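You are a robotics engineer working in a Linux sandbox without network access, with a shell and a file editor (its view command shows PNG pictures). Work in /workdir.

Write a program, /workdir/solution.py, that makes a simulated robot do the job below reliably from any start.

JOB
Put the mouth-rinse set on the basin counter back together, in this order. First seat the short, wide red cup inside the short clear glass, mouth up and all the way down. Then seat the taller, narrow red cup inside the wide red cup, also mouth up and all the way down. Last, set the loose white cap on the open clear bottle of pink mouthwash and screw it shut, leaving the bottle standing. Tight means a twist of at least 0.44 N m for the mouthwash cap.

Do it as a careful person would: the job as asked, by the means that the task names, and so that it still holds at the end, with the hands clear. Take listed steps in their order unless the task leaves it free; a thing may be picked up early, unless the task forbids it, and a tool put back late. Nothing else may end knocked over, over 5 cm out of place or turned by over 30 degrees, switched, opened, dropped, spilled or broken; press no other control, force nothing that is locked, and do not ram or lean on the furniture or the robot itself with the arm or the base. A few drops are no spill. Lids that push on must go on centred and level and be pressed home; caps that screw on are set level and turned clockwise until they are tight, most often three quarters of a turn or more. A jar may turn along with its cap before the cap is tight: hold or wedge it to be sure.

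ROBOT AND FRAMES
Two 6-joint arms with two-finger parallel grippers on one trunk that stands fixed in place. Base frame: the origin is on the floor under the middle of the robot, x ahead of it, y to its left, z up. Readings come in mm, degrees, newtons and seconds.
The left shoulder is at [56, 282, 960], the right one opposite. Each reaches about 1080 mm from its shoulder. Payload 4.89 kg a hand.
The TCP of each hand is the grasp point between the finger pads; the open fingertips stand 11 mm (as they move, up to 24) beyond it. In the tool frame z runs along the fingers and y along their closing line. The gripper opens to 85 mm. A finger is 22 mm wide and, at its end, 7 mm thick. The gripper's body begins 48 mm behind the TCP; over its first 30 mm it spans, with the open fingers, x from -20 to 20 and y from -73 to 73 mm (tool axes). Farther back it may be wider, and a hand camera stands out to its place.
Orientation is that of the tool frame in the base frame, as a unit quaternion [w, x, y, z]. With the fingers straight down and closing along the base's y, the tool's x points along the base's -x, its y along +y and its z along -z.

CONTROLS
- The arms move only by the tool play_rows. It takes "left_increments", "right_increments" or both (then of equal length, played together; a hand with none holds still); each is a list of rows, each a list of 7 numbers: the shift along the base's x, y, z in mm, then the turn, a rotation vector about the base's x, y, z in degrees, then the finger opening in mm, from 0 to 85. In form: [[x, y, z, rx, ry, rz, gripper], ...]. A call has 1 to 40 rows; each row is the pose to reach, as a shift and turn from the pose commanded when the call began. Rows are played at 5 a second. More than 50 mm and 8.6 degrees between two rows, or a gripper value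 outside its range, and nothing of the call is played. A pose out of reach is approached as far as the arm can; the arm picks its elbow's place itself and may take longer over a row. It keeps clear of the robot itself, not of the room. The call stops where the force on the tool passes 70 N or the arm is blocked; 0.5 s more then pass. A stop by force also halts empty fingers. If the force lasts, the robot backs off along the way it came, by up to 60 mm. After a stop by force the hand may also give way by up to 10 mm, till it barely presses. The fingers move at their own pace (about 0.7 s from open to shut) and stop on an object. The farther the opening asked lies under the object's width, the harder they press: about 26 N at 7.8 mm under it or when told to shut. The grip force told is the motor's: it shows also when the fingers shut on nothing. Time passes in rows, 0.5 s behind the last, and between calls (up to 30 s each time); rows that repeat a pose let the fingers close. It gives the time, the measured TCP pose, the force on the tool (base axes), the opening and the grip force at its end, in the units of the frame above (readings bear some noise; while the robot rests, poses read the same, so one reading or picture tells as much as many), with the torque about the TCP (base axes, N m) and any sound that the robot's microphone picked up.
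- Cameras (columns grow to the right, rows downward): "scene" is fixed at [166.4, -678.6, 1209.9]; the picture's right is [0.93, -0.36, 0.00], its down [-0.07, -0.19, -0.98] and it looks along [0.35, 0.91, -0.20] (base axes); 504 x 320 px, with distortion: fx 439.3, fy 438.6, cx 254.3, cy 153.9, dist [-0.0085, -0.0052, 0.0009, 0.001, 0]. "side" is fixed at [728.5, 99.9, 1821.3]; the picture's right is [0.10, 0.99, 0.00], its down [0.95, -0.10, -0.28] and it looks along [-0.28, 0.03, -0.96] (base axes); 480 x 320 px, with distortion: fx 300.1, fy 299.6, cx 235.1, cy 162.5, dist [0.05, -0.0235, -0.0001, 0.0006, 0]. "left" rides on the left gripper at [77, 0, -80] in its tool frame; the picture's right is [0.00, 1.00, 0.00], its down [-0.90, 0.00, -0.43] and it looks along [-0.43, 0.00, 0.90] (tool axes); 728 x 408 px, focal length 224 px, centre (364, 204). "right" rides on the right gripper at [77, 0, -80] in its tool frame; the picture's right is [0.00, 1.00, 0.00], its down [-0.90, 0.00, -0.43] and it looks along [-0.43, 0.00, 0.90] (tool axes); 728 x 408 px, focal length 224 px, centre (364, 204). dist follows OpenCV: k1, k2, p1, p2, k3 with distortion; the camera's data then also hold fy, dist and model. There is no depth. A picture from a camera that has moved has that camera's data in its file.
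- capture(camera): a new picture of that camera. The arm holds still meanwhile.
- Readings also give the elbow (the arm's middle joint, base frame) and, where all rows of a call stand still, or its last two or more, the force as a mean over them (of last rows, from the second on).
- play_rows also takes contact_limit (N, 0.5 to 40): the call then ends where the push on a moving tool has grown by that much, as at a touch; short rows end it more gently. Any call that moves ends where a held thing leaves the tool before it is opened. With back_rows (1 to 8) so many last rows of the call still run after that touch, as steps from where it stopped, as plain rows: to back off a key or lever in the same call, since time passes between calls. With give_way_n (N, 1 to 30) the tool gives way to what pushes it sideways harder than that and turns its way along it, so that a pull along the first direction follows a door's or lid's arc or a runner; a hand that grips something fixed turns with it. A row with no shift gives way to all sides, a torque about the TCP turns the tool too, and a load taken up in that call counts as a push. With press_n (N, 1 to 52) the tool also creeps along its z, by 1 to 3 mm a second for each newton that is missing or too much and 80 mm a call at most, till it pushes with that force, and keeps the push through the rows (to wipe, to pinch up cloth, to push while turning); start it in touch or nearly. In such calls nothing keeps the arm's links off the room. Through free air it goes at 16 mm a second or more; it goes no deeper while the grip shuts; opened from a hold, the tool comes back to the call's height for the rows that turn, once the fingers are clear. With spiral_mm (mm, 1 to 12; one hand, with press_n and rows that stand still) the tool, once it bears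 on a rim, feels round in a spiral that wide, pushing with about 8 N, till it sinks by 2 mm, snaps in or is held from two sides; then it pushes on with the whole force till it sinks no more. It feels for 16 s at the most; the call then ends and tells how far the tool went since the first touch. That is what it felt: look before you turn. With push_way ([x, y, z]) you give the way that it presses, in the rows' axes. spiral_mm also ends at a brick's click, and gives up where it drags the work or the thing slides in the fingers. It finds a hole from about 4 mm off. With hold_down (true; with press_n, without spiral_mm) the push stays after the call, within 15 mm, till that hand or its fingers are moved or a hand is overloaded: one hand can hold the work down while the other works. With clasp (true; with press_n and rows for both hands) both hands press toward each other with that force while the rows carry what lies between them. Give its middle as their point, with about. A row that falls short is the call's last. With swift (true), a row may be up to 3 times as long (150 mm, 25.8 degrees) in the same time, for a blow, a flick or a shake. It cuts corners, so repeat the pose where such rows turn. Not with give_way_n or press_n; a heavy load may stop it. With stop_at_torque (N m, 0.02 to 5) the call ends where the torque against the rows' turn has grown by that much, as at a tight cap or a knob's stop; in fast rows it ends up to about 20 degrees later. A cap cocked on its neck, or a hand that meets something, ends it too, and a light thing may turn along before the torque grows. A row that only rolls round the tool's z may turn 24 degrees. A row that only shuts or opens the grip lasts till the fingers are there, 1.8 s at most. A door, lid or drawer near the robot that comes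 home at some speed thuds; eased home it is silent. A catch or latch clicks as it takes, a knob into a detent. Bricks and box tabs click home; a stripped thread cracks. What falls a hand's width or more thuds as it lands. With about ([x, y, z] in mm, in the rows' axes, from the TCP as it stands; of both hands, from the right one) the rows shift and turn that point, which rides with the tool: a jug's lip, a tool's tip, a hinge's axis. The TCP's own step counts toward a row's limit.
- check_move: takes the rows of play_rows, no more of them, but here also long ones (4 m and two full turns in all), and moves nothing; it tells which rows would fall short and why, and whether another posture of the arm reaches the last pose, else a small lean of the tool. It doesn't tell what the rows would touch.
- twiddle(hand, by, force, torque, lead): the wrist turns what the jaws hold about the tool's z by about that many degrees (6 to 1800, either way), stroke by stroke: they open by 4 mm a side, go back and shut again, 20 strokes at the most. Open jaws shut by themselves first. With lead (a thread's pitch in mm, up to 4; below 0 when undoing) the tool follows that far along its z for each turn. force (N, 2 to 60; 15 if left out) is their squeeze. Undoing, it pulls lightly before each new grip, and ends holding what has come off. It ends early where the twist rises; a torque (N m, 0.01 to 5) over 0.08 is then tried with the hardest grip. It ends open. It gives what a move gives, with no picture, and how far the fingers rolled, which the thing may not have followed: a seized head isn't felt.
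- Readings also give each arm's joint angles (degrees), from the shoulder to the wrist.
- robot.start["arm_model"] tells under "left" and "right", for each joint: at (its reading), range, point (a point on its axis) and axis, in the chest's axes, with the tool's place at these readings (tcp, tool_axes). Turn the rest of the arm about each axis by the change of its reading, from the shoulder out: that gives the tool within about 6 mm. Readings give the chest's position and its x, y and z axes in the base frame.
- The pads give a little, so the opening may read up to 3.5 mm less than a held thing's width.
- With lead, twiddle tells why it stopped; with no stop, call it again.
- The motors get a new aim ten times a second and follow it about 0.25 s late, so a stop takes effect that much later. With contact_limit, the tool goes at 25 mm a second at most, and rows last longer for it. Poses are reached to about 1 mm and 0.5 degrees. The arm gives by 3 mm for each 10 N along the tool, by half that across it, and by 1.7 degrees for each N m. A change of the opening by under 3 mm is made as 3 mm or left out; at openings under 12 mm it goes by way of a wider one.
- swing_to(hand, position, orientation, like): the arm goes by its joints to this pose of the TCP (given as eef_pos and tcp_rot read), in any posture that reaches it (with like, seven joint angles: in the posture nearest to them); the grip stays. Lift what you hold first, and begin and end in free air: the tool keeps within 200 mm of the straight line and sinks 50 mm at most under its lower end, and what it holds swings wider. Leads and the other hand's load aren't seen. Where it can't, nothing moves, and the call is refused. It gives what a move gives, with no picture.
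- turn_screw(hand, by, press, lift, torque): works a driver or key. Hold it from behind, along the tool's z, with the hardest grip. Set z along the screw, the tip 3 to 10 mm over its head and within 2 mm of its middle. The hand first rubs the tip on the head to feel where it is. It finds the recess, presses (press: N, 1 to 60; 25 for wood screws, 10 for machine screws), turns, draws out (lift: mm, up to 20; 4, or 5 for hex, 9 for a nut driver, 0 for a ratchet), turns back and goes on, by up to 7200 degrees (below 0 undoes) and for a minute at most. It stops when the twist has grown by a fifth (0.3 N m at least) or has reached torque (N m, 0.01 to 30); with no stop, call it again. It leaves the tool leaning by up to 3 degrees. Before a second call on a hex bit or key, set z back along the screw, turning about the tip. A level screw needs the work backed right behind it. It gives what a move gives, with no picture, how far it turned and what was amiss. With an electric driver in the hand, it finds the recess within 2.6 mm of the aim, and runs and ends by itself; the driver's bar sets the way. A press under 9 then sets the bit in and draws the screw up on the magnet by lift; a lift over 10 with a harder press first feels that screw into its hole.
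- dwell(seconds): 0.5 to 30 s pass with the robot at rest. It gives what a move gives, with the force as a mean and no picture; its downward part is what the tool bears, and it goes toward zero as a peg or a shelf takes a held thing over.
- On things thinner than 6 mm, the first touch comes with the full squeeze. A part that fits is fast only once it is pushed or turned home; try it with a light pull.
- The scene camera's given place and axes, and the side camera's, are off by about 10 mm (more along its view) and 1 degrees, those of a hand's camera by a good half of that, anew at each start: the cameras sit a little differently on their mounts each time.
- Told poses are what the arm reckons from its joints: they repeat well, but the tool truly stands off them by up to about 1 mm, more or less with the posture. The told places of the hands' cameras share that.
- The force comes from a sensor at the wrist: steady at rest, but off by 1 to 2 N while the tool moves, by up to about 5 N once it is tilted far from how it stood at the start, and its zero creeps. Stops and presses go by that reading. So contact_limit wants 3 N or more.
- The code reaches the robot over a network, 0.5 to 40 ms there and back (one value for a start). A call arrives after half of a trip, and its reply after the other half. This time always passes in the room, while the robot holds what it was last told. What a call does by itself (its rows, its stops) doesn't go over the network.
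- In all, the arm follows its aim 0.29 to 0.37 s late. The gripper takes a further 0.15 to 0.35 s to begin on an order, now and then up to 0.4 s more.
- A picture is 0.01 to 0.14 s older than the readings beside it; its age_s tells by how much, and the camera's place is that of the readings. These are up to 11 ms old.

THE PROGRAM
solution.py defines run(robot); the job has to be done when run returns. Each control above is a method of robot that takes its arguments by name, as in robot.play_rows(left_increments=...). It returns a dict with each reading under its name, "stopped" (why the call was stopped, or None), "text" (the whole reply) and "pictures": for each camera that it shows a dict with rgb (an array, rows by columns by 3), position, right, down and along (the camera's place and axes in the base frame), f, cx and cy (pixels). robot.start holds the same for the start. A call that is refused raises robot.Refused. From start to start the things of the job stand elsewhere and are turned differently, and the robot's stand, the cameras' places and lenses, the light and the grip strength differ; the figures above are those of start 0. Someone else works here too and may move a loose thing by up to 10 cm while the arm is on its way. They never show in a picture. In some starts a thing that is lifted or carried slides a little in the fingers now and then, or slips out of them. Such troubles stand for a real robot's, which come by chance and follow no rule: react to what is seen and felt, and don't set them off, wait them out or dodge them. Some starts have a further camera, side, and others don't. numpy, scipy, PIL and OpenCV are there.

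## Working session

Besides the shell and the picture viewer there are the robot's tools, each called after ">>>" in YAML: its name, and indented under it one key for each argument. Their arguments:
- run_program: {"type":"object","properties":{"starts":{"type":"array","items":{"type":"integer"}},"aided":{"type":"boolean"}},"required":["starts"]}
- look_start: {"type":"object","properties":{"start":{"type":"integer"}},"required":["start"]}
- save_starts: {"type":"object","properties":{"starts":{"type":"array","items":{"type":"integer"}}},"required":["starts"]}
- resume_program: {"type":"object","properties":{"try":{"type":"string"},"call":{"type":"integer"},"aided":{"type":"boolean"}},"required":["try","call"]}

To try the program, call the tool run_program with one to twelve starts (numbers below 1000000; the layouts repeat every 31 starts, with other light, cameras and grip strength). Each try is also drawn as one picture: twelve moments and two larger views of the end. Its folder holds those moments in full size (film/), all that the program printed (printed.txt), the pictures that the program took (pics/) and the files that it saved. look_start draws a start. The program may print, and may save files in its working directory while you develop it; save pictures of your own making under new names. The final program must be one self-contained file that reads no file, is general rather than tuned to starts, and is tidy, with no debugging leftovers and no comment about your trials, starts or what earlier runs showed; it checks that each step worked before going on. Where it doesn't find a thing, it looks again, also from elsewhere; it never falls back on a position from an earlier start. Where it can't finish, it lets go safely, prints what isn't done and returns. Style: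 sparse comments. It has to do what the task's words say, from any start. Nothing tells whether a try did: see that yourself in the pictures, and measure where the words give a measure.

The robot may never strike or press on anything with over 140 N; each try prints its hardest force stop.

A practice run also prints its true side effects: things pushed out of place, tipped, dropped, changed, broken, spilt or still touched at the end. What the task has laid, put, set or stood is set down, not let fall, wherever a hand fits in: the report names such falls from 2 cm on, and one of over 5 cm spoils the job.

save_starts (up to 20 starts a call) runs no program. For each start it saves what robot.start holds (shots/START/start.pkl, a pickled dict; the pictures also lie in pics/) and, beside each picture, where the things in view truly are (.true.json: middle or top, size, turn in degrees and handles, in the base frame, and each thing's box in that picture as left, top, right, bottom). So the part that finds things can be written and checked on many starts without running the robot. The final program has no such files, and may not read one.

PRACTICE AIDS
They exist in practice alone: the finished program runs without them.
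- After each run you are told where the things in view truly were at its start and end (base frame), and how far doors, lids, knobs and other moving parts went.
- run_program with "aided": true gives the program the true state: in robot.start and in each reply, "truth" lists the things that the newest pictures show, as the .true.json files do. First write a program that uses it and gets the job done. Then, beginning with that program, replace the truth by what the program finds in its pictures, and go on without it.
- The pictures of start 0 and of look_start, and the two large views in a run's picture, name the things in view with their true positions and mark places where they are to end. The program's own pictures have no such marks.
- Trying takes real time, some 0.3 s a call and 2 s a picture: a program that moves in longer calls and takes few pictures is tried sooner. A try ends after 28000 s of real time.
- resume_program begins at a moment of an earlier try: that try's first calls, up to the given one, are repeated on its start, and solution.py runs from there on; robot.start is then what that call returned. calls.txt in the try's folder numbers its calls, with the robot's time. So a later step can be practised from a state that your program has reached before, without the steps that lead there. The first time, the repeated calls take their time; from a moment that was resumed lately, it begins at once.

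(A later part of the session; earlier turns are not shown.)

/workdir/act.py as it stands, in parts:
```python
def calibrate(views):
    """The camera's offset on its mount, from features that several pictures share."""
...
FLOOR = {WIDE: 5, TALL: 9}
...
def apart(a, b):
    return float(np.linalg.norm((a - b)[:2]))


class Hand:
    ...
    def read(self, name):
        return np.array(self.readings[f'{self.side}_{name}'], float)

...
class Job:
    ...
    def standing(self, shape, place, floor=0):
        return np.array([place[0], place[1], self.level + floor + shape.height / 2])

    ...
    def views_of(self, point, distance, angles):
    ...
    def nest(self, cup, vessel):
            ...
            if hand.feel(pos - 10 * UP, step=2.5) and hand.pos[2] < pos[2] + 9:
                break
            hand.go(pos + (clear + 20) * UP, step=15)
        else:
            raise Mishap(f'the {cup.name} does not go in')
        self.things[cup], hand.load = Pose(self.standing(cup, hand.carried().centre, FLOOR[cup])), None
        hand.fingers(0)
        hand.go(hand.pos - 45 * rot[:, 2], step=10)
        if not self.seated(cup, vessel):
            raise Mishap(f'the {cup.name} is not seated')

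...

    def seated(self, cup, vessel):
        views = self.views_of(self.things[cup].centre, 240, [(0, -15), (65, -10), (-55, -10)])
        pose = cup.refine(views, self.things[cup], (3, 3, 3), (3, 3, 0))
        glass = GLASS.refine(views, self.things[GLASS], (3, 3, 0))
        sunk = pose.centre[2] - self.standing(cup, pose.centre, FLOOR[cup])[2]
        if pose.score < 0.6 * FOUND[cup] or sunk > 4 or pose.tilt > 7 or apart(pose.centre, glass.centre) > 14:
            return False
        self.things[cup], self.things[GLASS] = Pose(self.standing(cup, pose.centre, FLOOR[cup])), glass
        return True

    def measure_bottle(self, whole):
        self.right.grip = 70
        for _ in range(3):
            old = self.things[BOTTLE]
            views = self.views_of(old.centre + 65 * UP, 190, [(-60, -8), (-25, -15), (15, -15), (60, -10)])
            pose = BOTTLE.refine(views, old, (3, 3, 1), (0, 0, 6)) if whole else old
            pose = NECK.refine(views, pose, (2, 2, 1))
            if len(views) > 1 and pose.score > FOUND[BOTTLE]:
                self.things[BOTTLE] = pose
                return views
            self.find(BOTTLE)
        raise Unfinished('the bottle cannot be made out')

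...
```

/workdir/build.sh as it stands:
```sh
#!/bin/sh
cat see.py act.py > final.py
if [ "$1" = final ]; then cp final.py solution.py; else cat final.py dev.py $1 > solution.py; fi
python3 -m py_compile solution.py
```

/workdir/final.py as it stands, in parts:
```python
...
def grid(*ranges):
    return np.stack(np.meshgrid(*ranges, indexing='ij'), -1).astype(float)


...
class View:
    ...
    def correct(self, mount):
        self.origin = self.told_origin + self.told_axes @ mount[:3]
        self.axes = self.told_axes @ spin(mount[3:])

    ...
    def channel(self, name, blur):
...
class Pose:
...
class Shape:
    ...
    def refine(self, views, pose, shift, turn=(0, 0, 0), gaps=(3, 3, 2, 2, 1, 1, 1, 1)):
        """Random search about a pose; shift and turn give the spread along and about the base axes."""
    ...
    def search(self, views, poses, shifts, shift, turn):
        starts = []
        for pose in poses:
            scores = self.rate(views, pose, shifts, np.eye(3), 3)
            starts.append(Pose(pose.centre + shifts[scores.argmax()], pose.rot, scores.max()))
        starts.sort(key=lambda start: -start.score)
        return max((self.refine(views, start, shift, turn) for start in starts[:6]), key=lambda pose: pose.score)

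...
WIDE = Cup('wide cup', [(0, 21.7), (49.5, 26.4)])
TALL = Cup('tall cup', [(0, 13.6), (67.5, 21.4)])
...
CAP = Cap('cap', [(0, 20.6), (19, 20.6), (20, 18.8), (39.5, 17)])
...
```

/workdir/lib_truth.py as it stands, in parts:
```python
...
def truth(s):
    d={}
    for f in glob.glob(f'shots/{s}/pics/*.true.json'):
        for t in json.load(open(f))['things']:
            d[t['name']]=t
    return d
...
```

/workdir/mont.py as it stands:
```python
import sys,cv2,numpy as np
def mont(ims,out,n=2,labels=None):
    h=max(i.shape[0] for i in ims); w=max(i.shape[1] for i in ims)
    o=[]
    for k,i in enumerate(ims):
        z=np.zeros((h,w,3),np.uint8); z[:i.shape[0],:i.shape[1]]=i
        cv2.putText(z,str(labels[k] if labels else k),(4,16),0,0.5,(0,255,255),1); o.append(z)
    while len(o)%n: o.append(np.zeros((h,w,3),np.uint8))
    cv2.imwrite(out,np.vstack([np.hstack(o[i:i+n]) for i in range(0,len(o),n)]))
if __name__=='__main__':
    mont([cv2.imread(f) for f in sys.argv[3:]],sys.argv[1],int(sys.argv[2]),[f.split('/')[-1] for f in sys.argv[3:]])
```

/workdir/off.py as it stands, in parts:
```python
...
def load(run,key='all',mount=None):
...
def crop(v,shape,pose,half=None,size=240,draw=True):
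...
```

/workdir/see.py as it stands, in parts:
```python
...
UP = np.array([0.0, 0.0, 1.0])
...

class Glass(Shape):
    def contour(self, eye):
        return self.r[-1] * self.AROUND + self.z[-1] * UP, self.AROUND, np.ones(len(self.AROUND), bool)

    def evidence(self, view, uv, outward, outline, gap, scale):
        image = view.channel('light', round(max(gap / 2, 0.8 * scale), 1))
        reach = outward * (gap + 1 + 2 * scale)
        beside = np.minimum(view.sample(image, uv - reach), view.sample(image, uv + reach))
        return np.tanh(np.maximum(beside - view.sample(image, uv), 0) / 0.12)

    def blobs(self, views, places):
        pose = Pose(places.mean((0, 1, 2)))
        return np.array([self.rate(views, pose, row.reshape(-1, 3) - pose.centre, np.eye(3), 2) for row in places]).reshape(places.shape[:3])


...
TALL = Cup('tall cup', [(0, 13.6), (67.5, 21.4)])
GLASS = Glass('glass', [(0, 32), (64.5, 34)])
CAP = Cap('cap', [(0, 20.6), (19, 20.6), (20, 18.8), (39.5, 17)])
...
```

>>> run_program:
  starts: [1]
  aided: true

```text
start 1: the program ran to its end; ended at 210 s after 137 calls; force stops 0; side effects: none; picture: runs/014_start1/film.png
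truly, at the start (base frame, mm): wide rinse cup middle [389.0, -46.0, 849.0], turned 127.0 degrees; cup glass top [676.0, -64.0, 829.0], turned 37.0 degrees; tall rinse cup middle [516.0, -37.0, 858.0], turned 118.0 degrees; rinse cup top [389.0, -46.0, 828.0], turned 127.0 degrees; mouthwash bottle middle [780.0, -153.0, 922.0], turned -90.0 degrees; foam soap pump middle [823.0, -339.0, 980.0], slid to -0.0 (shut 0.0, open 7.0); mouthwash cap middle [400.0, 50.0, 844.0], turned -90.0 degrees; foam soap pump collar middle [826.0, -336.0, 949.0], turned -90.0 degrees; short glass middle [676.0, -64.0, 857.0], turned 37.0 degrees
truly, at the end (base frame, mm): wide rinse cup middle [674.0, -62.0, 854.0], turned 127.0 degrees; cup glass top [676.0, -64.0, 829.0], turned 37.0 degrees; tall rinse cup middle [676.0, -62.0, 867.0], turned 118.0 degrees; rinse cup top [674.0, -62.0, 833.0], turned 127.0 degrees; mouthwash bottle middle [780.0, -153.0, 922.0], turned -90.0 degrees; towel ring top [296.0, 591.0, 1147.0], turned -90.0 degrees; sprayer head middle [418.0, 570.0, 1083.0], turned -128.0 degrees; bathroom cleaner trigger middle [434.0, 591.0, 1075.0], turned to -0.0 degrees (shut 0.0, open 20.0); short glass middle [676.0, -64.0, 857.0], turned 37.0 degrees; ribbed fingertip towel middle [299.0, 591.0, 1071.0], its own corners [[227.0, 595.0, 980.0], [368.0, 590.0, 986.0], [367.0, 603.0, 985.0], [225.0, 600.0, 984.0]], 12% lying open; foam soap pump middle [823.0, -339.0, 980.0], slid to -0.0 (shut 0.0, open 7.0); mouthwash cap middle [400.0, 50.0, 844.0], turned -90.0 degrees; foam soap pump collar middle [826.0, -336.0, 949.0], turned -90.0 degrees; red reset button middle [568.0, 640.0, 1082.0], slid to -0.0 (shut 0.0, open 3.0); face wash pump middle [833.0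, 19.0, 1021.0], slid to -0.0 (shut 0.0, open 8.0); black test button middle [568.0, 640.0, 1072.0], slid to -0.0 (shut 0.0, open 3.0)
truly, parts that move: foam soap pump slides from 0 (shut) to 7 (open) mm: -0 at the start, -0 to -0 on the way, -0 at the end; bathroom cleaner trigger turns from 0 (shut) to 20 (open) degrees: -0 at the start, -0 to -0 on the way, -0 at the end; red reset button slides from 0 (shut) to 3 (open) mm: -0 at the start, -0 to -0 on the way, -0 at the end; black test button slides from 0 (shut) to 3 (open) mm: -0 at the start, -0 to -0 on the way, -0 at the end; hand soap pump slides from 0 (shut) to 14 (open) mm: -0 at the start, -0 to -0 on the way, -0 at the end; face wash pump slides from 0 (shut) to 8 (open) mm: -0 at the start, -0 to -0 on the way, -0 at the end; faucet lever turns from 0 (shut) to 28 (open) degrees: -0 at the start, -0 to -0 on the way, -0 at the end; faucet temperature swivel turns from -45 (shut) to 45 (open) degrees: -0 at the start, -0 to -0 on the way, -0 at the end
 t0 s0.85 err [-1.5 -0.5 -1. ] t0 | bottle [ 779.  -153.8  922. ] t0 s0.64 err [-1.  -0.8 -0. ] t0 | level 823.7081964127367 mount [-0.7  1.5  8.4  0.1  0.1 -0.9]
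35s [19] #9   in_place True wide cup [388.2 -46.4 848.5] t0 s0.89 err [-0.8 -0.4 -0.5] t0
37s [21] #10   in_place True wide cup [388.3 -46.8 848.5] t0 s0.79 err [-0.7 -0.8 -0.5] t0
   [23] r [388.5, -46.5, 877.7] F [0.2, 0.0, 0.3] Tz 0.01 op 0.0 85.2 
40s [23] #10  reach_for  wide cup [388.3 -46.8 848.5] t0 s0.79 err [-0.7 -0.8 -0.5] t0 | yaw -0 lean 0
44s [26] #11  check_load  [ 0.  -0.8 29.6] t3 err [ 0.  -1.7 -0.8] t1
49s [30] #12  in_place True glass [675.1 -64.  856. ] t0 s0.94 err [-0.9  0.  -1. ] t0
49s [31] #13  check_load  [-0.6 -0.5 29.8] t3 err [ 0.7 -0.7 -0.7] t1
   [34] r [674.3, -62.8, 883.3] F [-0.1, 0.0, 1.4] Tz -0.01 op 31.6 85.2 row 30 (right hand): the force on the tool changed by as much as
75s [46] #16  seated True wide cup [672.7 -63.7 853.5] t0 s0.00 err [-1.3 -0.7 -0.5] t0
75s [46] #16 nest  wide cup [672.7 -63.7 853.5] t0 s0.00 err [-1.3 -0.7 -0.5] t0
78s [48] #17   in_place True tall cup [515.3 -37.7 857.5] t0 s0.89 err [-0.7 -0.7 -0.5] t0
80s [50] #18   in_place True tall cup [515.4 -37.6 857.5] t0 s0.80 err [-0.6 -0.6 -0.5] t0
   [52] r [515.4, -37.5, 895.0] F [-0.2, 0.1, 0.6] Tz 0.02 op 0.0 85.2 
84s [52] #18  reach_for  tall cup [515.4 -37.6 857.5] t0 s0.80 err [-0.6 -0.6 -0.5] t0 | yaw 0 lean 0
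87s [55] #19  check_load  [ 1.1  0.  37.1] t1 err [-1.9 -0.7 -0.1] t0
92s [59] #20  in_place True wide cup [674.  -62.7 853.5] t0 s0.58 err [-0.   0.3 -0.5] t0
92s [60] #21  check_load  [ 1.4 -0.1 37.4] t1 err [-2.  -0.7 -0. ] t0
   [63] r [675.7, -62.3, 904.9] F [0.0, 0.1, 1.8] Tz 0.04 op 19.2 85.2 row 29 (right hand): the force on the tool changed by as much as
116s [74] #24  seated False tall cup [674.4 -62.7 866.5] t0 s0.00 err [-1.6 -0.7 -0.5] t0
116s [74] #24 nest ! tall cup [674.4 -62.7 866.5] t0 s0.00 err [-1.6 -0.7 -0.5] t0
the tall cup is not seated; trying again
131s [84] #28  any_way_up  tall cup [ 767.6 -191.9  688.2] t14 s0.17 err [  91.6 -129.9 -178.8] t0
157s [103] #36  any_way_up  tall cup [ 778.2 -153.9  815.2] t130 s0.19 err [102.2 -91.9 -51.8] t0
183s [120] #44  any_way_up  tall cup [ 731.2 -152.2  772. ] t139 s0.25 err [ 55.2 -90.2 -95. ] t0
210s [137] #52  any_way_up  tall cup [784.2   9.  685. ] t61 s0.12 err [ 108.2   71.  -182. ] t0
210s [137] #52 find ! tall cup [674.4 -62.7 866.5] t0 s0.00 err [-1.6 -0.7 -0.5] t0
Not finished: the tall cup is lost.
```

View /workdir/runs/014_start1/film.png

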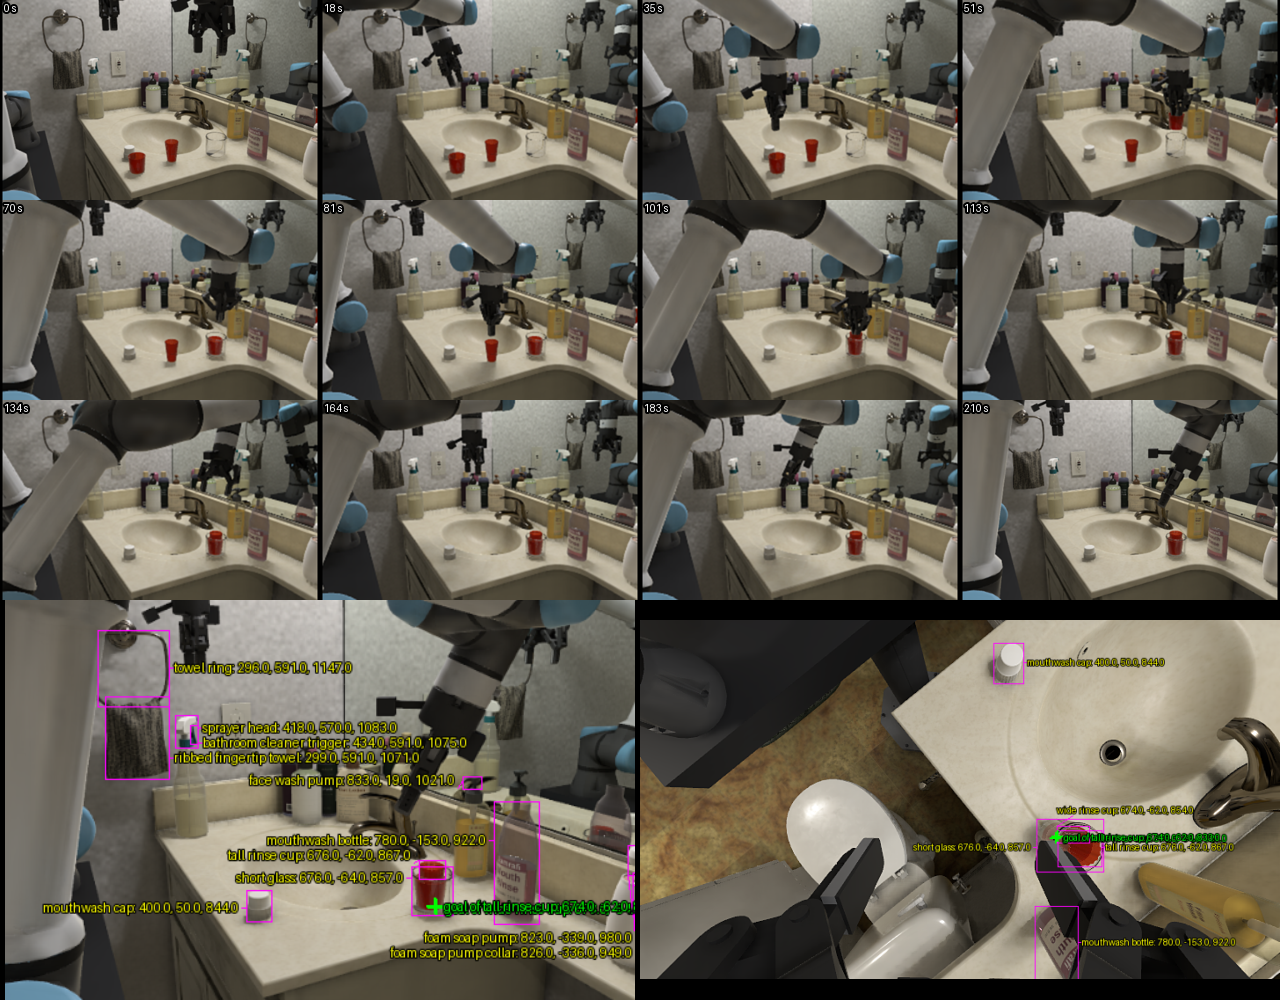

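```bash
cd /workdir && cat off.py show.py; ls runs/014_start1; head -5 runs/014_start1/printed.txt
```

```text
import pickle, numpy as np, cv2, time
from see import *
from mont import mont
np.set_printoptions(precision=1,suppress=True,linewidth=170)
NAMES={'wide rinse cup':WIDE,'tall rinse cup':TALL,'short glass':GLASS,'mouthwash cap':CAP,'mouthwash bottle':BOTTLE}
R9=[f'009_start{s}' for s in (0,2,3,6,10,14,17,19)]; R13=['013_start1','013_start3','013_start35']
def load(run,key='all',mount=None):
    L=pickle.load(open(f'runs/{run}/log.pkl','rb'))
    if mount is None: mount=pickle.load(open('cal.pkl','rb'))[run][key]
    V=[];T={}
    for e in L:
        r=e[3]; w,x,y,z=r[e[1]+'_tcp_rot']; R=Rotation.from_quat([x,y,z,w]).as_matrix(); p=np.array(r[e[1]+'_eef_pos'])
        v=View(e[2],p,R,r[e[1]+'_opening'],mount); v.tag=e[0]; v.tcp=p; v.tool=R
        T.update({t['name']:t for t in e[4] or []}); v.truth=dict(T); V.append(v)
    return V
def crop(v,shape,pose,half=None,size=240,draw=True):
    half=half or max(shape.height*0.75,shape.radius*2)
    c=v.project(pose.centre); k=size/(2*half*v.scale(pose.centre))
    M=np.array([[k,0,size/2-k*c[0]],[0,k,size/2-k*c[1]]])
    im=cv2.warpAffine(np.ascontiguousarray(v.rgb[...,::-1]),M,(size,size),flags=cv2.INTER_CUBIC)
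    if draw:
        P,N,O=shape.contour((v.origin-pose.centre)@pose.rot)
        for u,o in zip(v.project(pose.centre+P@pose.rot.T)@M[:,:2].T+M[:,2],O):
            cv2.circle(im,(int(round(u[0])),int(round(u[1]))),1,(0,255,0) if o else (0,200,255),-1)
    return im
import sys,pickle,cv2
from mont import mont
log=pickle.load(open(sys.argv[1]+'/log.pkl','rb'))
idx=eval(sys.argv[2])
mont([log[i][2]['rgb'][...,::-1] for i in idx],'v/a.png',int(sys.argv[3]) if len(sys.argv)>3 else 3,[f'{i} {log[i][0]}' for i in idx])
calls.txt
film
film.png
log.pkl
pics
printed.txt
solution.py
23s [17] #8 survey  wide cup [388.7 -46.4 848.5] t0 s0.85 err [-0.3 -0.4 -0.5] t0 | tall cup [515.5 -37.6 857.5] t0 s0.90 err [-0.5 -0.6 -0.5] t0 | cap [400.1  49.8 843.5] t0 s0.49 err [ 0.1 -0.2 -0.5] t0 | glass [674.5 -64.5 856. ] t0 s0.85 err [-1.5 -0.5 -1. ] t0 | bottle [ 779.  -153.8  922. ] t0 s0.64 err [-1.  -0.8 -0. ] t0 | level 823.7081964127367 mount [-0.7  1.5  8.4  0.1  0.1 -0.9]
35s [19] #9   in_place True wide cup [388.2 -46.4 848.5] t0 s0.89 err [-0.8 -0.4 -0.5] t0
37s [21] #10   in_place True wide cup [388.3 -46.8 848.5] t0 s0.79 err [-0.7 -0.8 -0.5] t0
   [23] r [388.5, -46.5, 877.7] F [0.2, 0.0, 0.3] Tz 0.01 op 0.0 85.2 
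40s [23] #10  reach_for  wide cup [388.3 -46.8 848.5] t0 s0.79 err [-0.7 -0.8 -0.5] t0 | yaw -0 lean 0
```

```bash
cd /workdir && cat >> off.py <<'EOF'
import re
def loadrun(run):
    import glob
    d=glob.glob(f'runs/{run}*')[0]
    txt=open(d+'/printed.txt').read()
    m=re.search(r'mount \[([^\]]*)\]',txt)
    V=load(d[5:],mount=np.zeros(6))
    import final
    n=[v for v in V if 'survey' in v.tag]
    mount=final.calibrate(n) if n else np.zeros(6)
    for v in V: v.correct(mount)
    return V
def tpose(v,name):
    t=v.truth[name]; return Pose(t['centre'])
EOF
cat > t1.py <<'EOF'
from off import *
V=loadrun('014_start1')
S=[v for v in V if 'seated' in v.tag]
ims=[]
for i,v in enumerate(S):
    sh,n=(WIDE,'wide rinse cup') if i<3 else (TALL,'tall rinse cup')
    ims.append(crop(v,sh,tpose(v,n),size=400,draw=False))
mont(ims,'v/a.png',3)
for sh,n,vs in ((WIDE,'wide rinse cup',S[:3]),(TALL,'tall rinse cup',S[3:])):
    p=sh.refine(vs,tpose(vs[0],n),(3,3,3),(3,3,0)); print(p.centre,p.tilt,p.score)
EOF
python3 t1.py
```

```text
[672.8 -63.6 853.7] 4.857461429477168 0.4786662757396698
[684.6 -60.7 870.1] 16.207545352387054 0.42885157465934753
```

View /workdir/v/a.png

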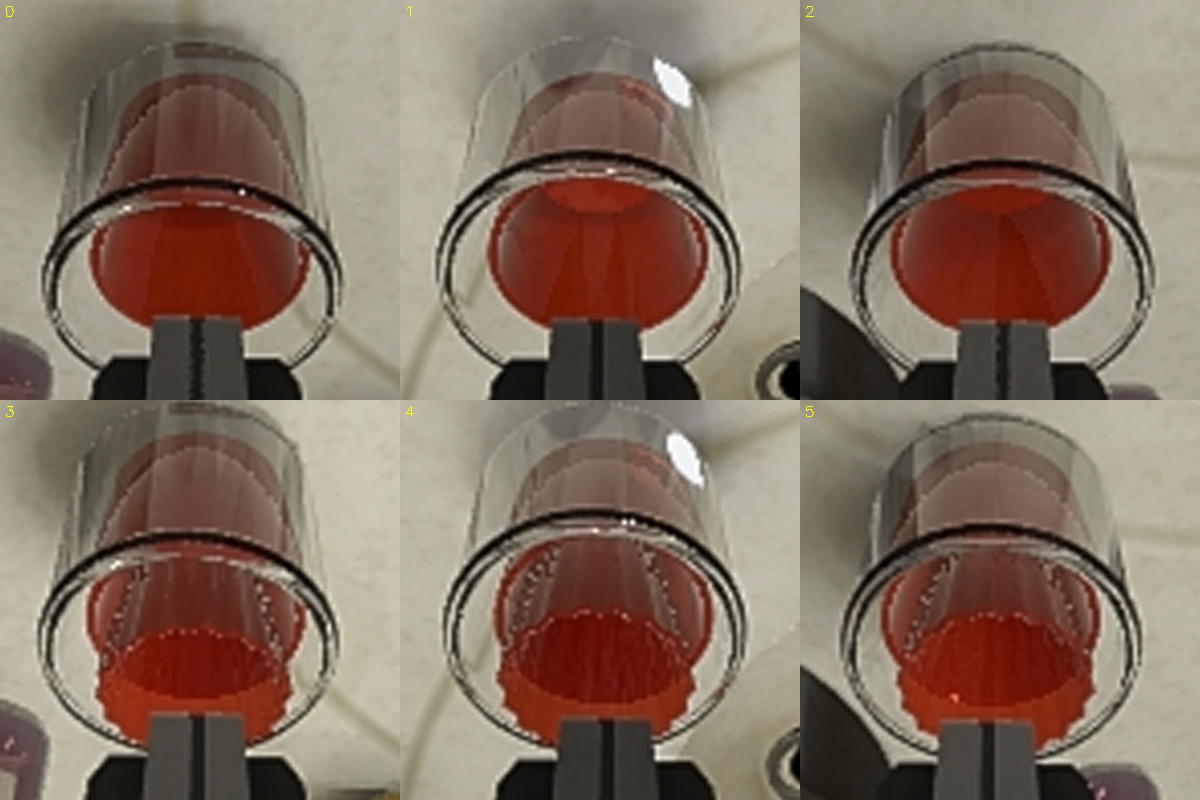

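```bash
cd /workdir && python3 - <<'EOF'
s=open('see.py').read()
s=s.replace("""class Glass(Shape):
    def contour(self, eye):
        return self.r[-1] * self.AROUND + self.z[-1] * UP, self.AROUND, np.ones(len(self.AROUND), bool)

""","""class Rim(Shape):
    colour, contrast = 'deep red', 0.35

    def contour(self, eye):
        return self.r[-1] * self.AROUND + self.z[-1] * UP, self.AROUND, np.ones(len(self.AROUND), bool)


class Glass(Rim):
""")
s=s.replace("""                     'pink':""","""                     'deep red': (r - g).clip(0.1, 2),
                     'pink':""")
s=s.replace("""GLASS = Glass(""","""RIMS = {cup: Rim(cup.name, [(0, cup.r[0]), (cup.height, cup.r[1])]) for cup in (WIDE, TALL)}
GLASS = Glass(""")
open('see.py','w').write(s)
EOF
./build.sh; cat > t1.py <<'EOF'
from off import *
V=loadrun('014_start1')
S=[v for v in V if 'seated' in v.tag]
ims=[]
for sh,n,vs in ((WIDE,'wide rinse cup',S[:3]),(TALL,'tall rinse cup',S[3:]),(TALL,'wide rinse cup',S[:3])):
    t=tpose(vs[0],n)
    if n[:4]!=sh.name[:4]: t.centre[2]=867
    p=RIMS[sh].refine(vs,t,(3,3,3)); print(p.centre-t.centre,p.tilt,p.score)
    ims+=[crop(v,RIMS[sh],p,size=300) for v in vs]
mont(ims,'v/a.png',3)
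EOF
python3 t1.py
```

```text
[ 0.3  0.3 -0.9] 0.0036237034220402906 0.5729093551635742
[-0.2 -1.6 -0.5] 0.0036237034220402906 0.7850919365882874
[ -4.7  -0.5 -18.8] 0.0036237034220402906 0.5484676957130432
```

```bash
cd /workdir && python3 - <<'EOF'
s=open('act.py').read()
a=s.index("    def seated(self, cup, vessel):"); b=s.index("    def measure_bottle")
s=s[:a]+'''    def seated(self, cup):
        """Looks whether the cup's rim stands within the glass, as low as the floor under it allows."""
        pose = Pose(self.standing(cup, self.things[GLASS].centre, FLOOR[cup]))
        views = self.views_of(pose.centre + UP * cup.height / 2, 215, [(0, -15), (65, -10), (-55, -10)])
        glass = GLASS.refine(views, self.things[GLASS], (3, 3, 0))
        rim = RIMS[cup].search(views, [pose], grid(*[np.arange(-12, 13, 4)] * 3).reshape(-1, 3), (2, 2, 2), (0, 0, 0))
        if rim.score < 0.35 or abs(rim.centre[2] - pose.centre[2]) > 4 or apart(rim.centre, glass.centre) > 16:
            return False
        self.things[cup], self.things[GLASS] = rim, glass
        return True

'''+s[b:]
s=s.replace("self.seated(cup, vessel)","self.seated(cup)")
open('act.py','w').write(s)
EOF
./build.sh
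```

```text
(no output)
```

>>> run_program:
  starts: [1]
  aided: true

```text
start 1: the program ran to its end; ended at 536 s after 320 calls; force stops 0; side effects: none; picture: runs/015_start1/film.png
truly, at the start (base frame, mm): wide rinse cup middle [389.0, -46.0, 849.0], turned 127.0 degrees; cup glass top [676.0, -64.0, 829.0], turned 37.0 degrees; tall rinse cup middle [516.0, -37.0, 858.0], turned 118.0 degrees; rinse cup top [389.0, -46.0, 828.0], turned 127.0 degrees; mouthwash bottle middle [780.0, -153.0, 922.0], turned -90.0 degrees; foam soap pump middle [823.0, -339.0, 980.0], slid to -0.0 (shut 0.0, open 7.0); mouthwash cap middle [400.0, 50.0, 844.0], turned -90.0 degrees; foam soap pump collar middle [826.0, -336.0, 949.0], turned -90.0 degrees; short glass middle [676.0, -64.0, 857.0], turned 37.0 degrees
truly, at the end (base frame, mm): wide rinse cup middle [675.0, -65.0, 854.0], turned 128.0 degrees; cup glass top [676.0, -64.0, 829.0], turned 37.0 degrees; tall rinse cup middle [677.0, -64.0, 867.0], turned 121.0 degrees; rinse cup top [675.0, -65.0, 833.0], turned 128.0 degrees; mouthwash bottle middle [780.0, -153.0, 922.0], turned -90.0 degrees; mouthwash cap middle [400.0, 50.0, 844.0], turned -90.0 degrees; towel ring top [296.0, 591.0, 1147.0], turned -90.0 degrees; sprayer head middle [418.0, 570.0, 1083.0], turned -128.0 degrees; bathroom cleaner trigger middle [434.0, 591.0, 1075.0], turned to -0.0 degrees (shut 0.0, open 20.0); ribbed fingertip towel middle [299.0, 591.0, 1071.0], its own corners [[227.0, 595.0, 980.0], [368.0, 590.0, 986.0], [367.0, 603.0, 985.0], [225.0, 600.0, 984.0]], 12% lying open; short glass middle [676.0, -64.0, 857.0], turned 37.0 degrees; red reset button middle [568.0, 640.0, 1082.0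], slid to -0.0 (shut 0.0, open 3.0); black test button middle [568.0, 640.0, 1072.0], slid to -0.0 (shut 0.0, open 3.0); hand soap pump middle [706.0, 516.0, 1024.0], slid to -0.0 (shut 0.0, open 14.0); bathroom cleaner spray middle [410.0, 561.0, 943.0], turned -128.0 degrees; hand soap pump collar middle [712.0, 522.0, 984.0], turned -30.0 degrees
truly, parts that move: foam soap pump slides from 0 (shut) to 7 (open) mm: -0 at the start, -0 to -0 on the way, -0 at the end; bathroom cleaner trigger turns from 0 (shut) to 20 (open) degrees: -0 at the start, -0 to -0 on the way, -0 at the end; red reset button slides from 0 (shut) to 3 (open) mm: -0 at the start, -0 to -0 on the way, -0 at the end; black test button slides from 0 (shut) to 3 (open) mm: -0 at the start, -0 to -0 on the way, -0 at the end; hand soap pump slides from 0 (shut) to 14 (open) mm: -0 at the start, -0 to -0 on the way, -0 at the end; face wash pump slides from 0 (shut) to 8 (open) mm: -0 at the start, -0 to -0 on the way, -0 at the end; faucet lever turns from 0 (shut) to 28 (open) degrees: -0 at the start, -0 to -0 on the way, -0 at the end; faucet temperature swivel turns from -45 (shut) to 45 (open) degrees: -0 at the start, -0 to -0 on the way, -0 at the end
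9 err [ 0.1 -0.3 -1.3] t0 | yaw 15 lean 0
364s [221] #86 set_cap ! 
the cap is not where it was; trying again
379s [231] #90  any_way_up  cap [399.6  49.6 843. ] t0 s0.47 err [-0.4 -0.4 -1. ] t0
396s [239] #94   any_way_up  cap [399.8  49.6 842.7] t0 s0.43 err [-0.2 -0.4 -1.3] t0
396s [239] #94  inspect True cap [399.8  49.6 842.7] t0 s0.43 err [-0.2 -0.4 -1.3] t0
396s [239] #94 find  cap [399.8  49.6 842.7] t0 s0.43 err [-0.2 -0.4 -1.3] t0
414s [248] #98  measure_bottle  bottle [ 779.8 -153.6  921.5] t0 s0.56 err [-0.2 -0.6 -0.5] t0
420s [252] #99   in_place True cap [400.   49.6 842.7] t0 s0.39 err [-0.  -0.4 -1.3] t0
422s [254] #100   in_place ! cap [400.   49.6 842.7] t0 s0.39 err [-0.  -0.4 -1.3] t0
422s [254] #100  reach_for ! cap [400.   49.6 842.7] t0 s0.39 err [-0.  -0.4 -1.3] t0 | yaw 15 lean 0
422s [254] #100 set_cap ! 
the cap is not where it was; trying again
436s [264] #104  any_way_up  cap [399.6  49.6 843.1] t0 s0.47 err [-0.4 -0.4 -0.9] t0
454s [272] #108   any_way_up  cap [400.   49.5 842.9] t0 s0.43 err [-0.  -0.5 -1.1] t0
454s [272] #108  inspect True cap [400.   49.5 842.9] t0 s0.43 err [-0.  -0.5 -1.1] t0
454s [272] #108 find  cap [400.   49.5 842.9] t0 s0.43 err [-0.  -0.5 -1.1] t0
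471s [281] #112  measure_bottle  bottle [ 779.8 -153.4  921.5] t0 s0.55 err [-0.2 -0.4 -0.5] t0
477s [285] #113   in_place True cap [399.9  49.6 842.9] t0 s0.39 err [-0.1 -0.4 -1.1] t0
478s [287] #114   in_place ! cap [399.9  49.6 842.9] t0 s0.39 err [-0.1 -0.4 -1.1] t0
478s [287] #114  reach_for ! cap [399.9  49.6 842.9] t0 s0.39 err [-0.1 -0.4 -1.1] t0 | yaw 15 lean 0
478s [287] #114 set_cap ! 
the cap is not where it was; trying again
493s [297] #118  any_way_up  cap [399.7  49.5 842.8] t0 s0.46 err [-0.3 -0.5 -1.2] t0
510s [305] #122   any_way_up  cap [399.9  49.4 842.8] t0 s0.43 err [-0.1 -0.6 -1.2] t0
510s [305] #122  inspect True cap [399.9  49.4 842.8] t0 s0.43 err [-0.1 -0.6 -1.2] t0
510s [305] #122 find  cap [399.9  49.4 842.8] t0 s0.43 err [-0.1 -0.6 -1.2] t0
528s [314] #126  measure_bottle  bottle [ 780.  -153.4  921.3] t0 s0.56 err [-0.  -0.4 -0.7] t0
534s [318] #127   in_place True cap [399.9  49.9 842.8] t0 s0.39 err [-0.1 -0.1 -1.2] t0
536s [320] #128   in_place ! cap [399.9  49.9 842.8] t0 s0.39 err [-0.1 -0.1 -1.2] t0
536s [320] #128  reach_for ! cap [399.9  49.9 842.8] t0 s0.39 err [-0.1 -0.1 -1.2] t0 | yaw 15 lean 0
536s [320] #128 set_cap ! 
the cap is not where it was; trying again
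Not finished: the cap could not be put in its place.
```

```bash
cd /workdir && tail -n +12 runs/015_start1/printed.txt | cut -c1-260
```

```text
80s [48] #17   in_place True tall cup [515.2 -37.6 857.6] t0 s0.89 err [-0.8 -0.6 -0.4] t0
82s [50] #18   in_place True tall cup [515.2 -37.6 857.6] t0 s0.81 err [-0.8 -0.6 -0.4] t0
   [52] r [514.5, -37.8, 895.5] F [-0.1, 0.0, 0.8] Tz 0.02 op 0.0 85.2 
86s [52] #18  reach_for  tall cup [515.2 -37.6 857.6] t0 s0.81 err [-0.8 -0.6 -0.4] t0 | yaw 0 lean 0
89s [55] #19  check_load  [ 1.2  0.5 36.8] t2 err [-2.  -0.4  0.7] t1
94s [59] #20  in_place True wide cup [675.  -64.8 853.3] t0 s0.59 err [ 0.   0.2 -0.7] t0
94s [60] #21  check_load  [ 1.   0.6 37.2] t2 err [-1.8  0.   0.2] t1
   [63] r [676.4, -64.9, 905.2] F [0.2, 0.0, 1.8] Tz 0.04 op 19.2 85.2 row 29 (right hand): the force on the tool changed by as much as
118s [74] #24  seated True tall cup [676.8 -64.8 865.9] t0 s0.84 err [-0.2 -0.8 -1.1] t0
118s [74] #24 nest  tall cup [676.8 -64.8 865.9] t0 s0.84 err [-0.2 -0.8 -1.1] t0
128s [83] #28  measure_bottle  bottle [ 779.8 -153.3  921.3] t0 s0.56 err [-0.2 -0.3 -0.7] t0
134s [87] #29   in_place True cap [399.7  49.7 843.6] t0 s0.39 err [-0.3 -0.3 -0.4] t0
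136s [89] #30   in_place ! cap [399.7  49.7 843.6] t0 s0.39 err [-0.3 -0.3 -0.4] t0
136s [89] #30  reach_for ! cap [399.7  49.7 843.6] t0 s0.39 err [-0.3 -0.3 -0.4] t0 | yaw 15 lean 0
136s [89] #30 set_cap ! 
the cap is not where it was; trying again
151s [99] #34  any_way_up  cap [399.6  49.5 843. ] t0 s0.46 err [-0.4 -0.5 -1. ] t0
168s [107] #38   any_way_up  cap [399.7  49.4 842.9] t0 s0.44 err [-0.3 -0.6 -1.1] t0
168s [107] #38  inspect True cap [399.7  49.4 842.9] t0 s0.44 err [-0.3 -0.6 -1.1] t0
168s [107] #38 find  cap [399.7  49.4 842.9] t0 s0.44 err [-0.3 -0.6 -1.1] t0
186s [116] #42  measure_bottle  bottle [ 779.7 -153.3  921.6] t0 s0.56 err [-0.3 -0.3 -0.4] t0
192s [120] #43   in_place True cap [399.8  49.6 842.9] t0 s0.39 err [-0.2 -0.4 -1.1] t0
194s [122] #44   in_place ! cap [399.8  49.6 842.9] t0 s0.39 err [-0.2 -0.4 -1.1] t0
194s [122] #44  reach_for ! cap [399.8  49.6 842.9] t0 s0.39 err [-0.2 -0.4 -1.1] t0 | yaw 15 lean 0
194s [122] #44 set_cap ! 
the cap is not where it was; trying again
208s [132] #48  any_way_up  cap [399.5  49.4 842.9] t0 s0.46 err [-0.5 -0.6 -1.1] t0
224s [140] #52   any_way_up  cap [399.7  49.7 842.8] t0 s0.43 err [-0.3 -0.3 -1.2] t0
224s [140] #52  inspect True cap [399.7  49.7 842.8] t0 s0.43 err [-0.3 -0.3 -1.2] t0
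224s [140] #52 find  cap [399.7  49.7 842.8] t0 s0.43 err [-0.3 -0.3 -1.2] t0
243s [149] #56  measure_bottle  bottle [ 779.7 -153.3  921.3] t0 s0.55 err [-0.3 -0.3 -0.7] t0
248s [153] #57   in_place True cap [399.9  49.4 842.8] t0 s0.39 err [-0.1 -0.6 -1.2] t0
250s [155] #58   in_place ! cap [399.9  49.4 842.8] t0 s0.39 err [-0.1 -0.6 -1.2] t0
250s [155] #58  reach_for ! cap [399.9  49.4 842.8] t0 s0.39 err [-0.1 -0.6 -1.2] t0 | yaw 15 lean 0
250s [155] #58 set_cap ! 
the cap is not where it was; trying again
265s [165] #62  any_way_up  cap [399.5  49.5 842.9] t0 s0.46 err [-0.5 -0.5 -1.1] t0
281s [173] #66   any_way_up  cap [399.9  49.5 842.7] t0 s0.43 err [-0.1 -0.5 -1.3] t0
281s [173] #66  inspect True cap [399.9  49.5 842.7] t0 s0.43 err [-0.1 -0.5 -1.3] t0
281s [173] #66 find  cap [399.9  49.5 842.7] t0 s0.43 err [-0.1 -0.5 -1.3] t0
299s [182] #70  measure_bottle  bottle [ 779.6 -153.1  921.6] t0 s0.56 err [-0.4 -0.1 -0.4] t0
305s [186] #71   in_place True cap [399.9  49.7 842.7] t0 s0.40 err [-0.1 -0.3 -1.3] t0
307s [188] #72   in_place ! cap [399.9  49.7 842.7] t0 s0.40 err [-0.1 -0.3 -1.3] t0
307s [188] #72  reach_for ! cap [399.9  49.7 842.7] t0 s0.40 err [-0.1 -0.3 -1.3] t0 | yaw 15 lean 0
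307s [188] #72 set_cap ! 
the cap is not where it was; trying again
321s [198] #76  any_way_up  cap [399.7  49.4 843. ] t0 s0.47 err [-0.3 -0.6 -1. ] t0
339s [206] #80   any_way_up  cap [399.9  49.7 842.7] t0 s0.43 err [-0.1 -0.3 -1.3] t0
339s [206] #80  inspect True cap [399.9  49.7 842.7] t0 s0.43 err [-0.1 -0.3 -1.3] t0
339s [206] #80 find  cap [399.9  49.7 842.7] t0 s0.43 err [-0.1 -0.3 -1.3] t0
357s [215] #84  measure_bottle  bottle [ 779.8 -153.3  921.5] t0 s0.56 err [-0.2 -0.3 -0.5] t0
362s [219] #85   in_place True cap [400.1  49.7 842.7] t0 s0.39 err [ 0.1 -0.3 -1.3] t0
364s [221] #86   in_place ! cap [400.1  49.7 842.7] t0 s0.39 err [ 0.1 -0.3 -1.3] t0
364s [221] #86  reach_for ! cap [400.1  49.7 842.7] t0 s0.39 err [ 0.1 -0.3 -1.3] t0 | yaw 15 lean 0
364s [221] #86 set_cap ! 
the cap is not where it was; trying again
379s [231] #90  any_way_up  cap [399.6  49.6 843. ] t0 s0.47 err [-0.4 -0.4 -1. ] t0
396s [239] #94   any_way_up  cap [399.8  49.6 842.7] t0 s0.43 err [-0.2 -0.4 -1.3] t0
396s [239] #94  inspect True cap [399.8  49.6 842.7] t0 s0.43 err [-0.2 -0.4 -1.3] t0
396s [239] #94 find  cap [399.8  49.6 842.7] t0 s0.43 err [-0.2 -0.4 -1.3] t0
414s [248] #98  measure_bottle  bottle [ 779.8 -153.6  921.5] t0 s0.56 err [-0.2 -0.6 -0.5] t0
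420s [252] #99   in_place True cap [400.   49.6 842.7] t0 s0.39 err [-0.  -0.4 -1.3] t0
422s [254] #100   in_place ! cap [400.   49.6 842.7] t0 s0.39 err [-0.  -0.4 -1.3] t0
422s [254] #100  reach_for ! cap [400.   49.6 842.7] t0 s0.39 err [-0.  -0.4 -1.3] t0 | yaw 15 lean 0
422s [254] #100 set_cap ! 
the cap is not where it was; trying again
436s [264] #104  any_way_up  cap [399.6  49.6 843.1] t0 s0.47 err [-0.4 -0.4 -0.9] t0
454s [272] #108   any_way_up  cap [400.   49.5 842.9] t0 s0.43 err [-0.  -0.5 -1.1] t0
454s [272] #108  inspect True cap [400.   49.5 842.9] t0 s0.43 err [-0.  -0.5 -1.1] t0
454s [272] #108 find  cap [400.   49.5 842.9] t0 s0.43 err [-0.  -0.5 -1.1] t0
471s [281] #112  measure_bottle  bottle [ 779.8 -153.4  921.5] t0 s0.55 err [-0.2 -0.4 -0.5] t0
477s [285] #113   in_place True cap [399.9  49.6 842.9] t0 s0.39 err [-0.1 -0.4 -1.1] t0
478s [287] #114   in_place ! cap [399.9  49.6 842.9] t0 s0.39 err [-0.1 -0.4 -1.1] t0
478s [287] #114  reach_for ! cap [399.9  49.6 842.9] t0 s0.39 err [-0.1 -0.4 -1.1] t0 | yaw 15 lean 0
478s [287] #114 set_cap ! 
the cap is not where it was; trying again
493s [297] #118  any_way_up  cap [399.7  49.5 842.8] t0 s0.46 err [-0.3 -0.5 -1.2] t0
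510s [305] #122   any_way_up  cap [399.9  49.4 842.8] t0 s0.43 err [-0.1 -0.6 -1.2] t0
510s [305] #122  inspect True cap [399.9  49.4 842.8] t0 s0.43 err [-0.1 -0.6 -1.2] t0
510s [305] #122 find  cap [399.9  49.4 842.8] t0 s0.43 err [-0.1 -0.6 -1.2] t0
528s [314] #126  measure_bottle  bottle [ 780.  -153.4  921.3] t0 s0.56 err [-0.  -0.4 -0.7] t0
534s [318] #127   in_place True cap [399.9  49.9 842.8] t0 s0.39 err [-0.1 -0.1 -1.2] t0
536s [320] #128   in_place ! cap [399.9  49.9 842.8] t0 s0.39 err [-0.1 -0.1 -1.2] t0
536s [320] #128  reach_for ! cap [399.9  49.9 842.8] t0 s0.39 err [-0.1 -0.1 -1.2] t0 | yaw 15 lean 0
536s [320] #128 set_cap ! 
the cap is not where it was; trying again
Not finished: the cap could not be put in its place.
```

```bash
cd /workdir && cat > t1.py <<'EOF'
from off import *
V=loadrun('015_start1')
ims=[]
for i in (0,28,29,34):
    v=V[i]; t=tpose(V[29],'mouthwash cap'); t.centre[2]=843.7
    p=CAP.refine([v],t,(3,3,0)); print(p.centre-t.centre,p.score)
    ims.append(crop(v,CAP,p,size=300))
    rgb=v.rgb
    v.rgb=np.uint8(np.dstack([v.channel('white',0.7)*1200]*3).clip(0,255)); ims.append(crop(v,CAP,p,size=300,draw=False))
    v.rgb=np.uint8(np.dstack([v.channel('light',0.7)*150+180]*3).clip(0,255)); ims.append(crop(v,CAP,p,size=300,draw=False))
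    v.rgb=rgb
mont(ims,'v/a.png',6)
EOF
python3 t1.py
```

```text
[-0.1  0.1  0. ] 0.6170625317013926
[-0.3 -0.3  0. ] 0.38455915164870785
[-0.3 -0.4  0. ] 0.33902338796188874
[-0.7 -0.6  0. ] 0.378976462308759
```

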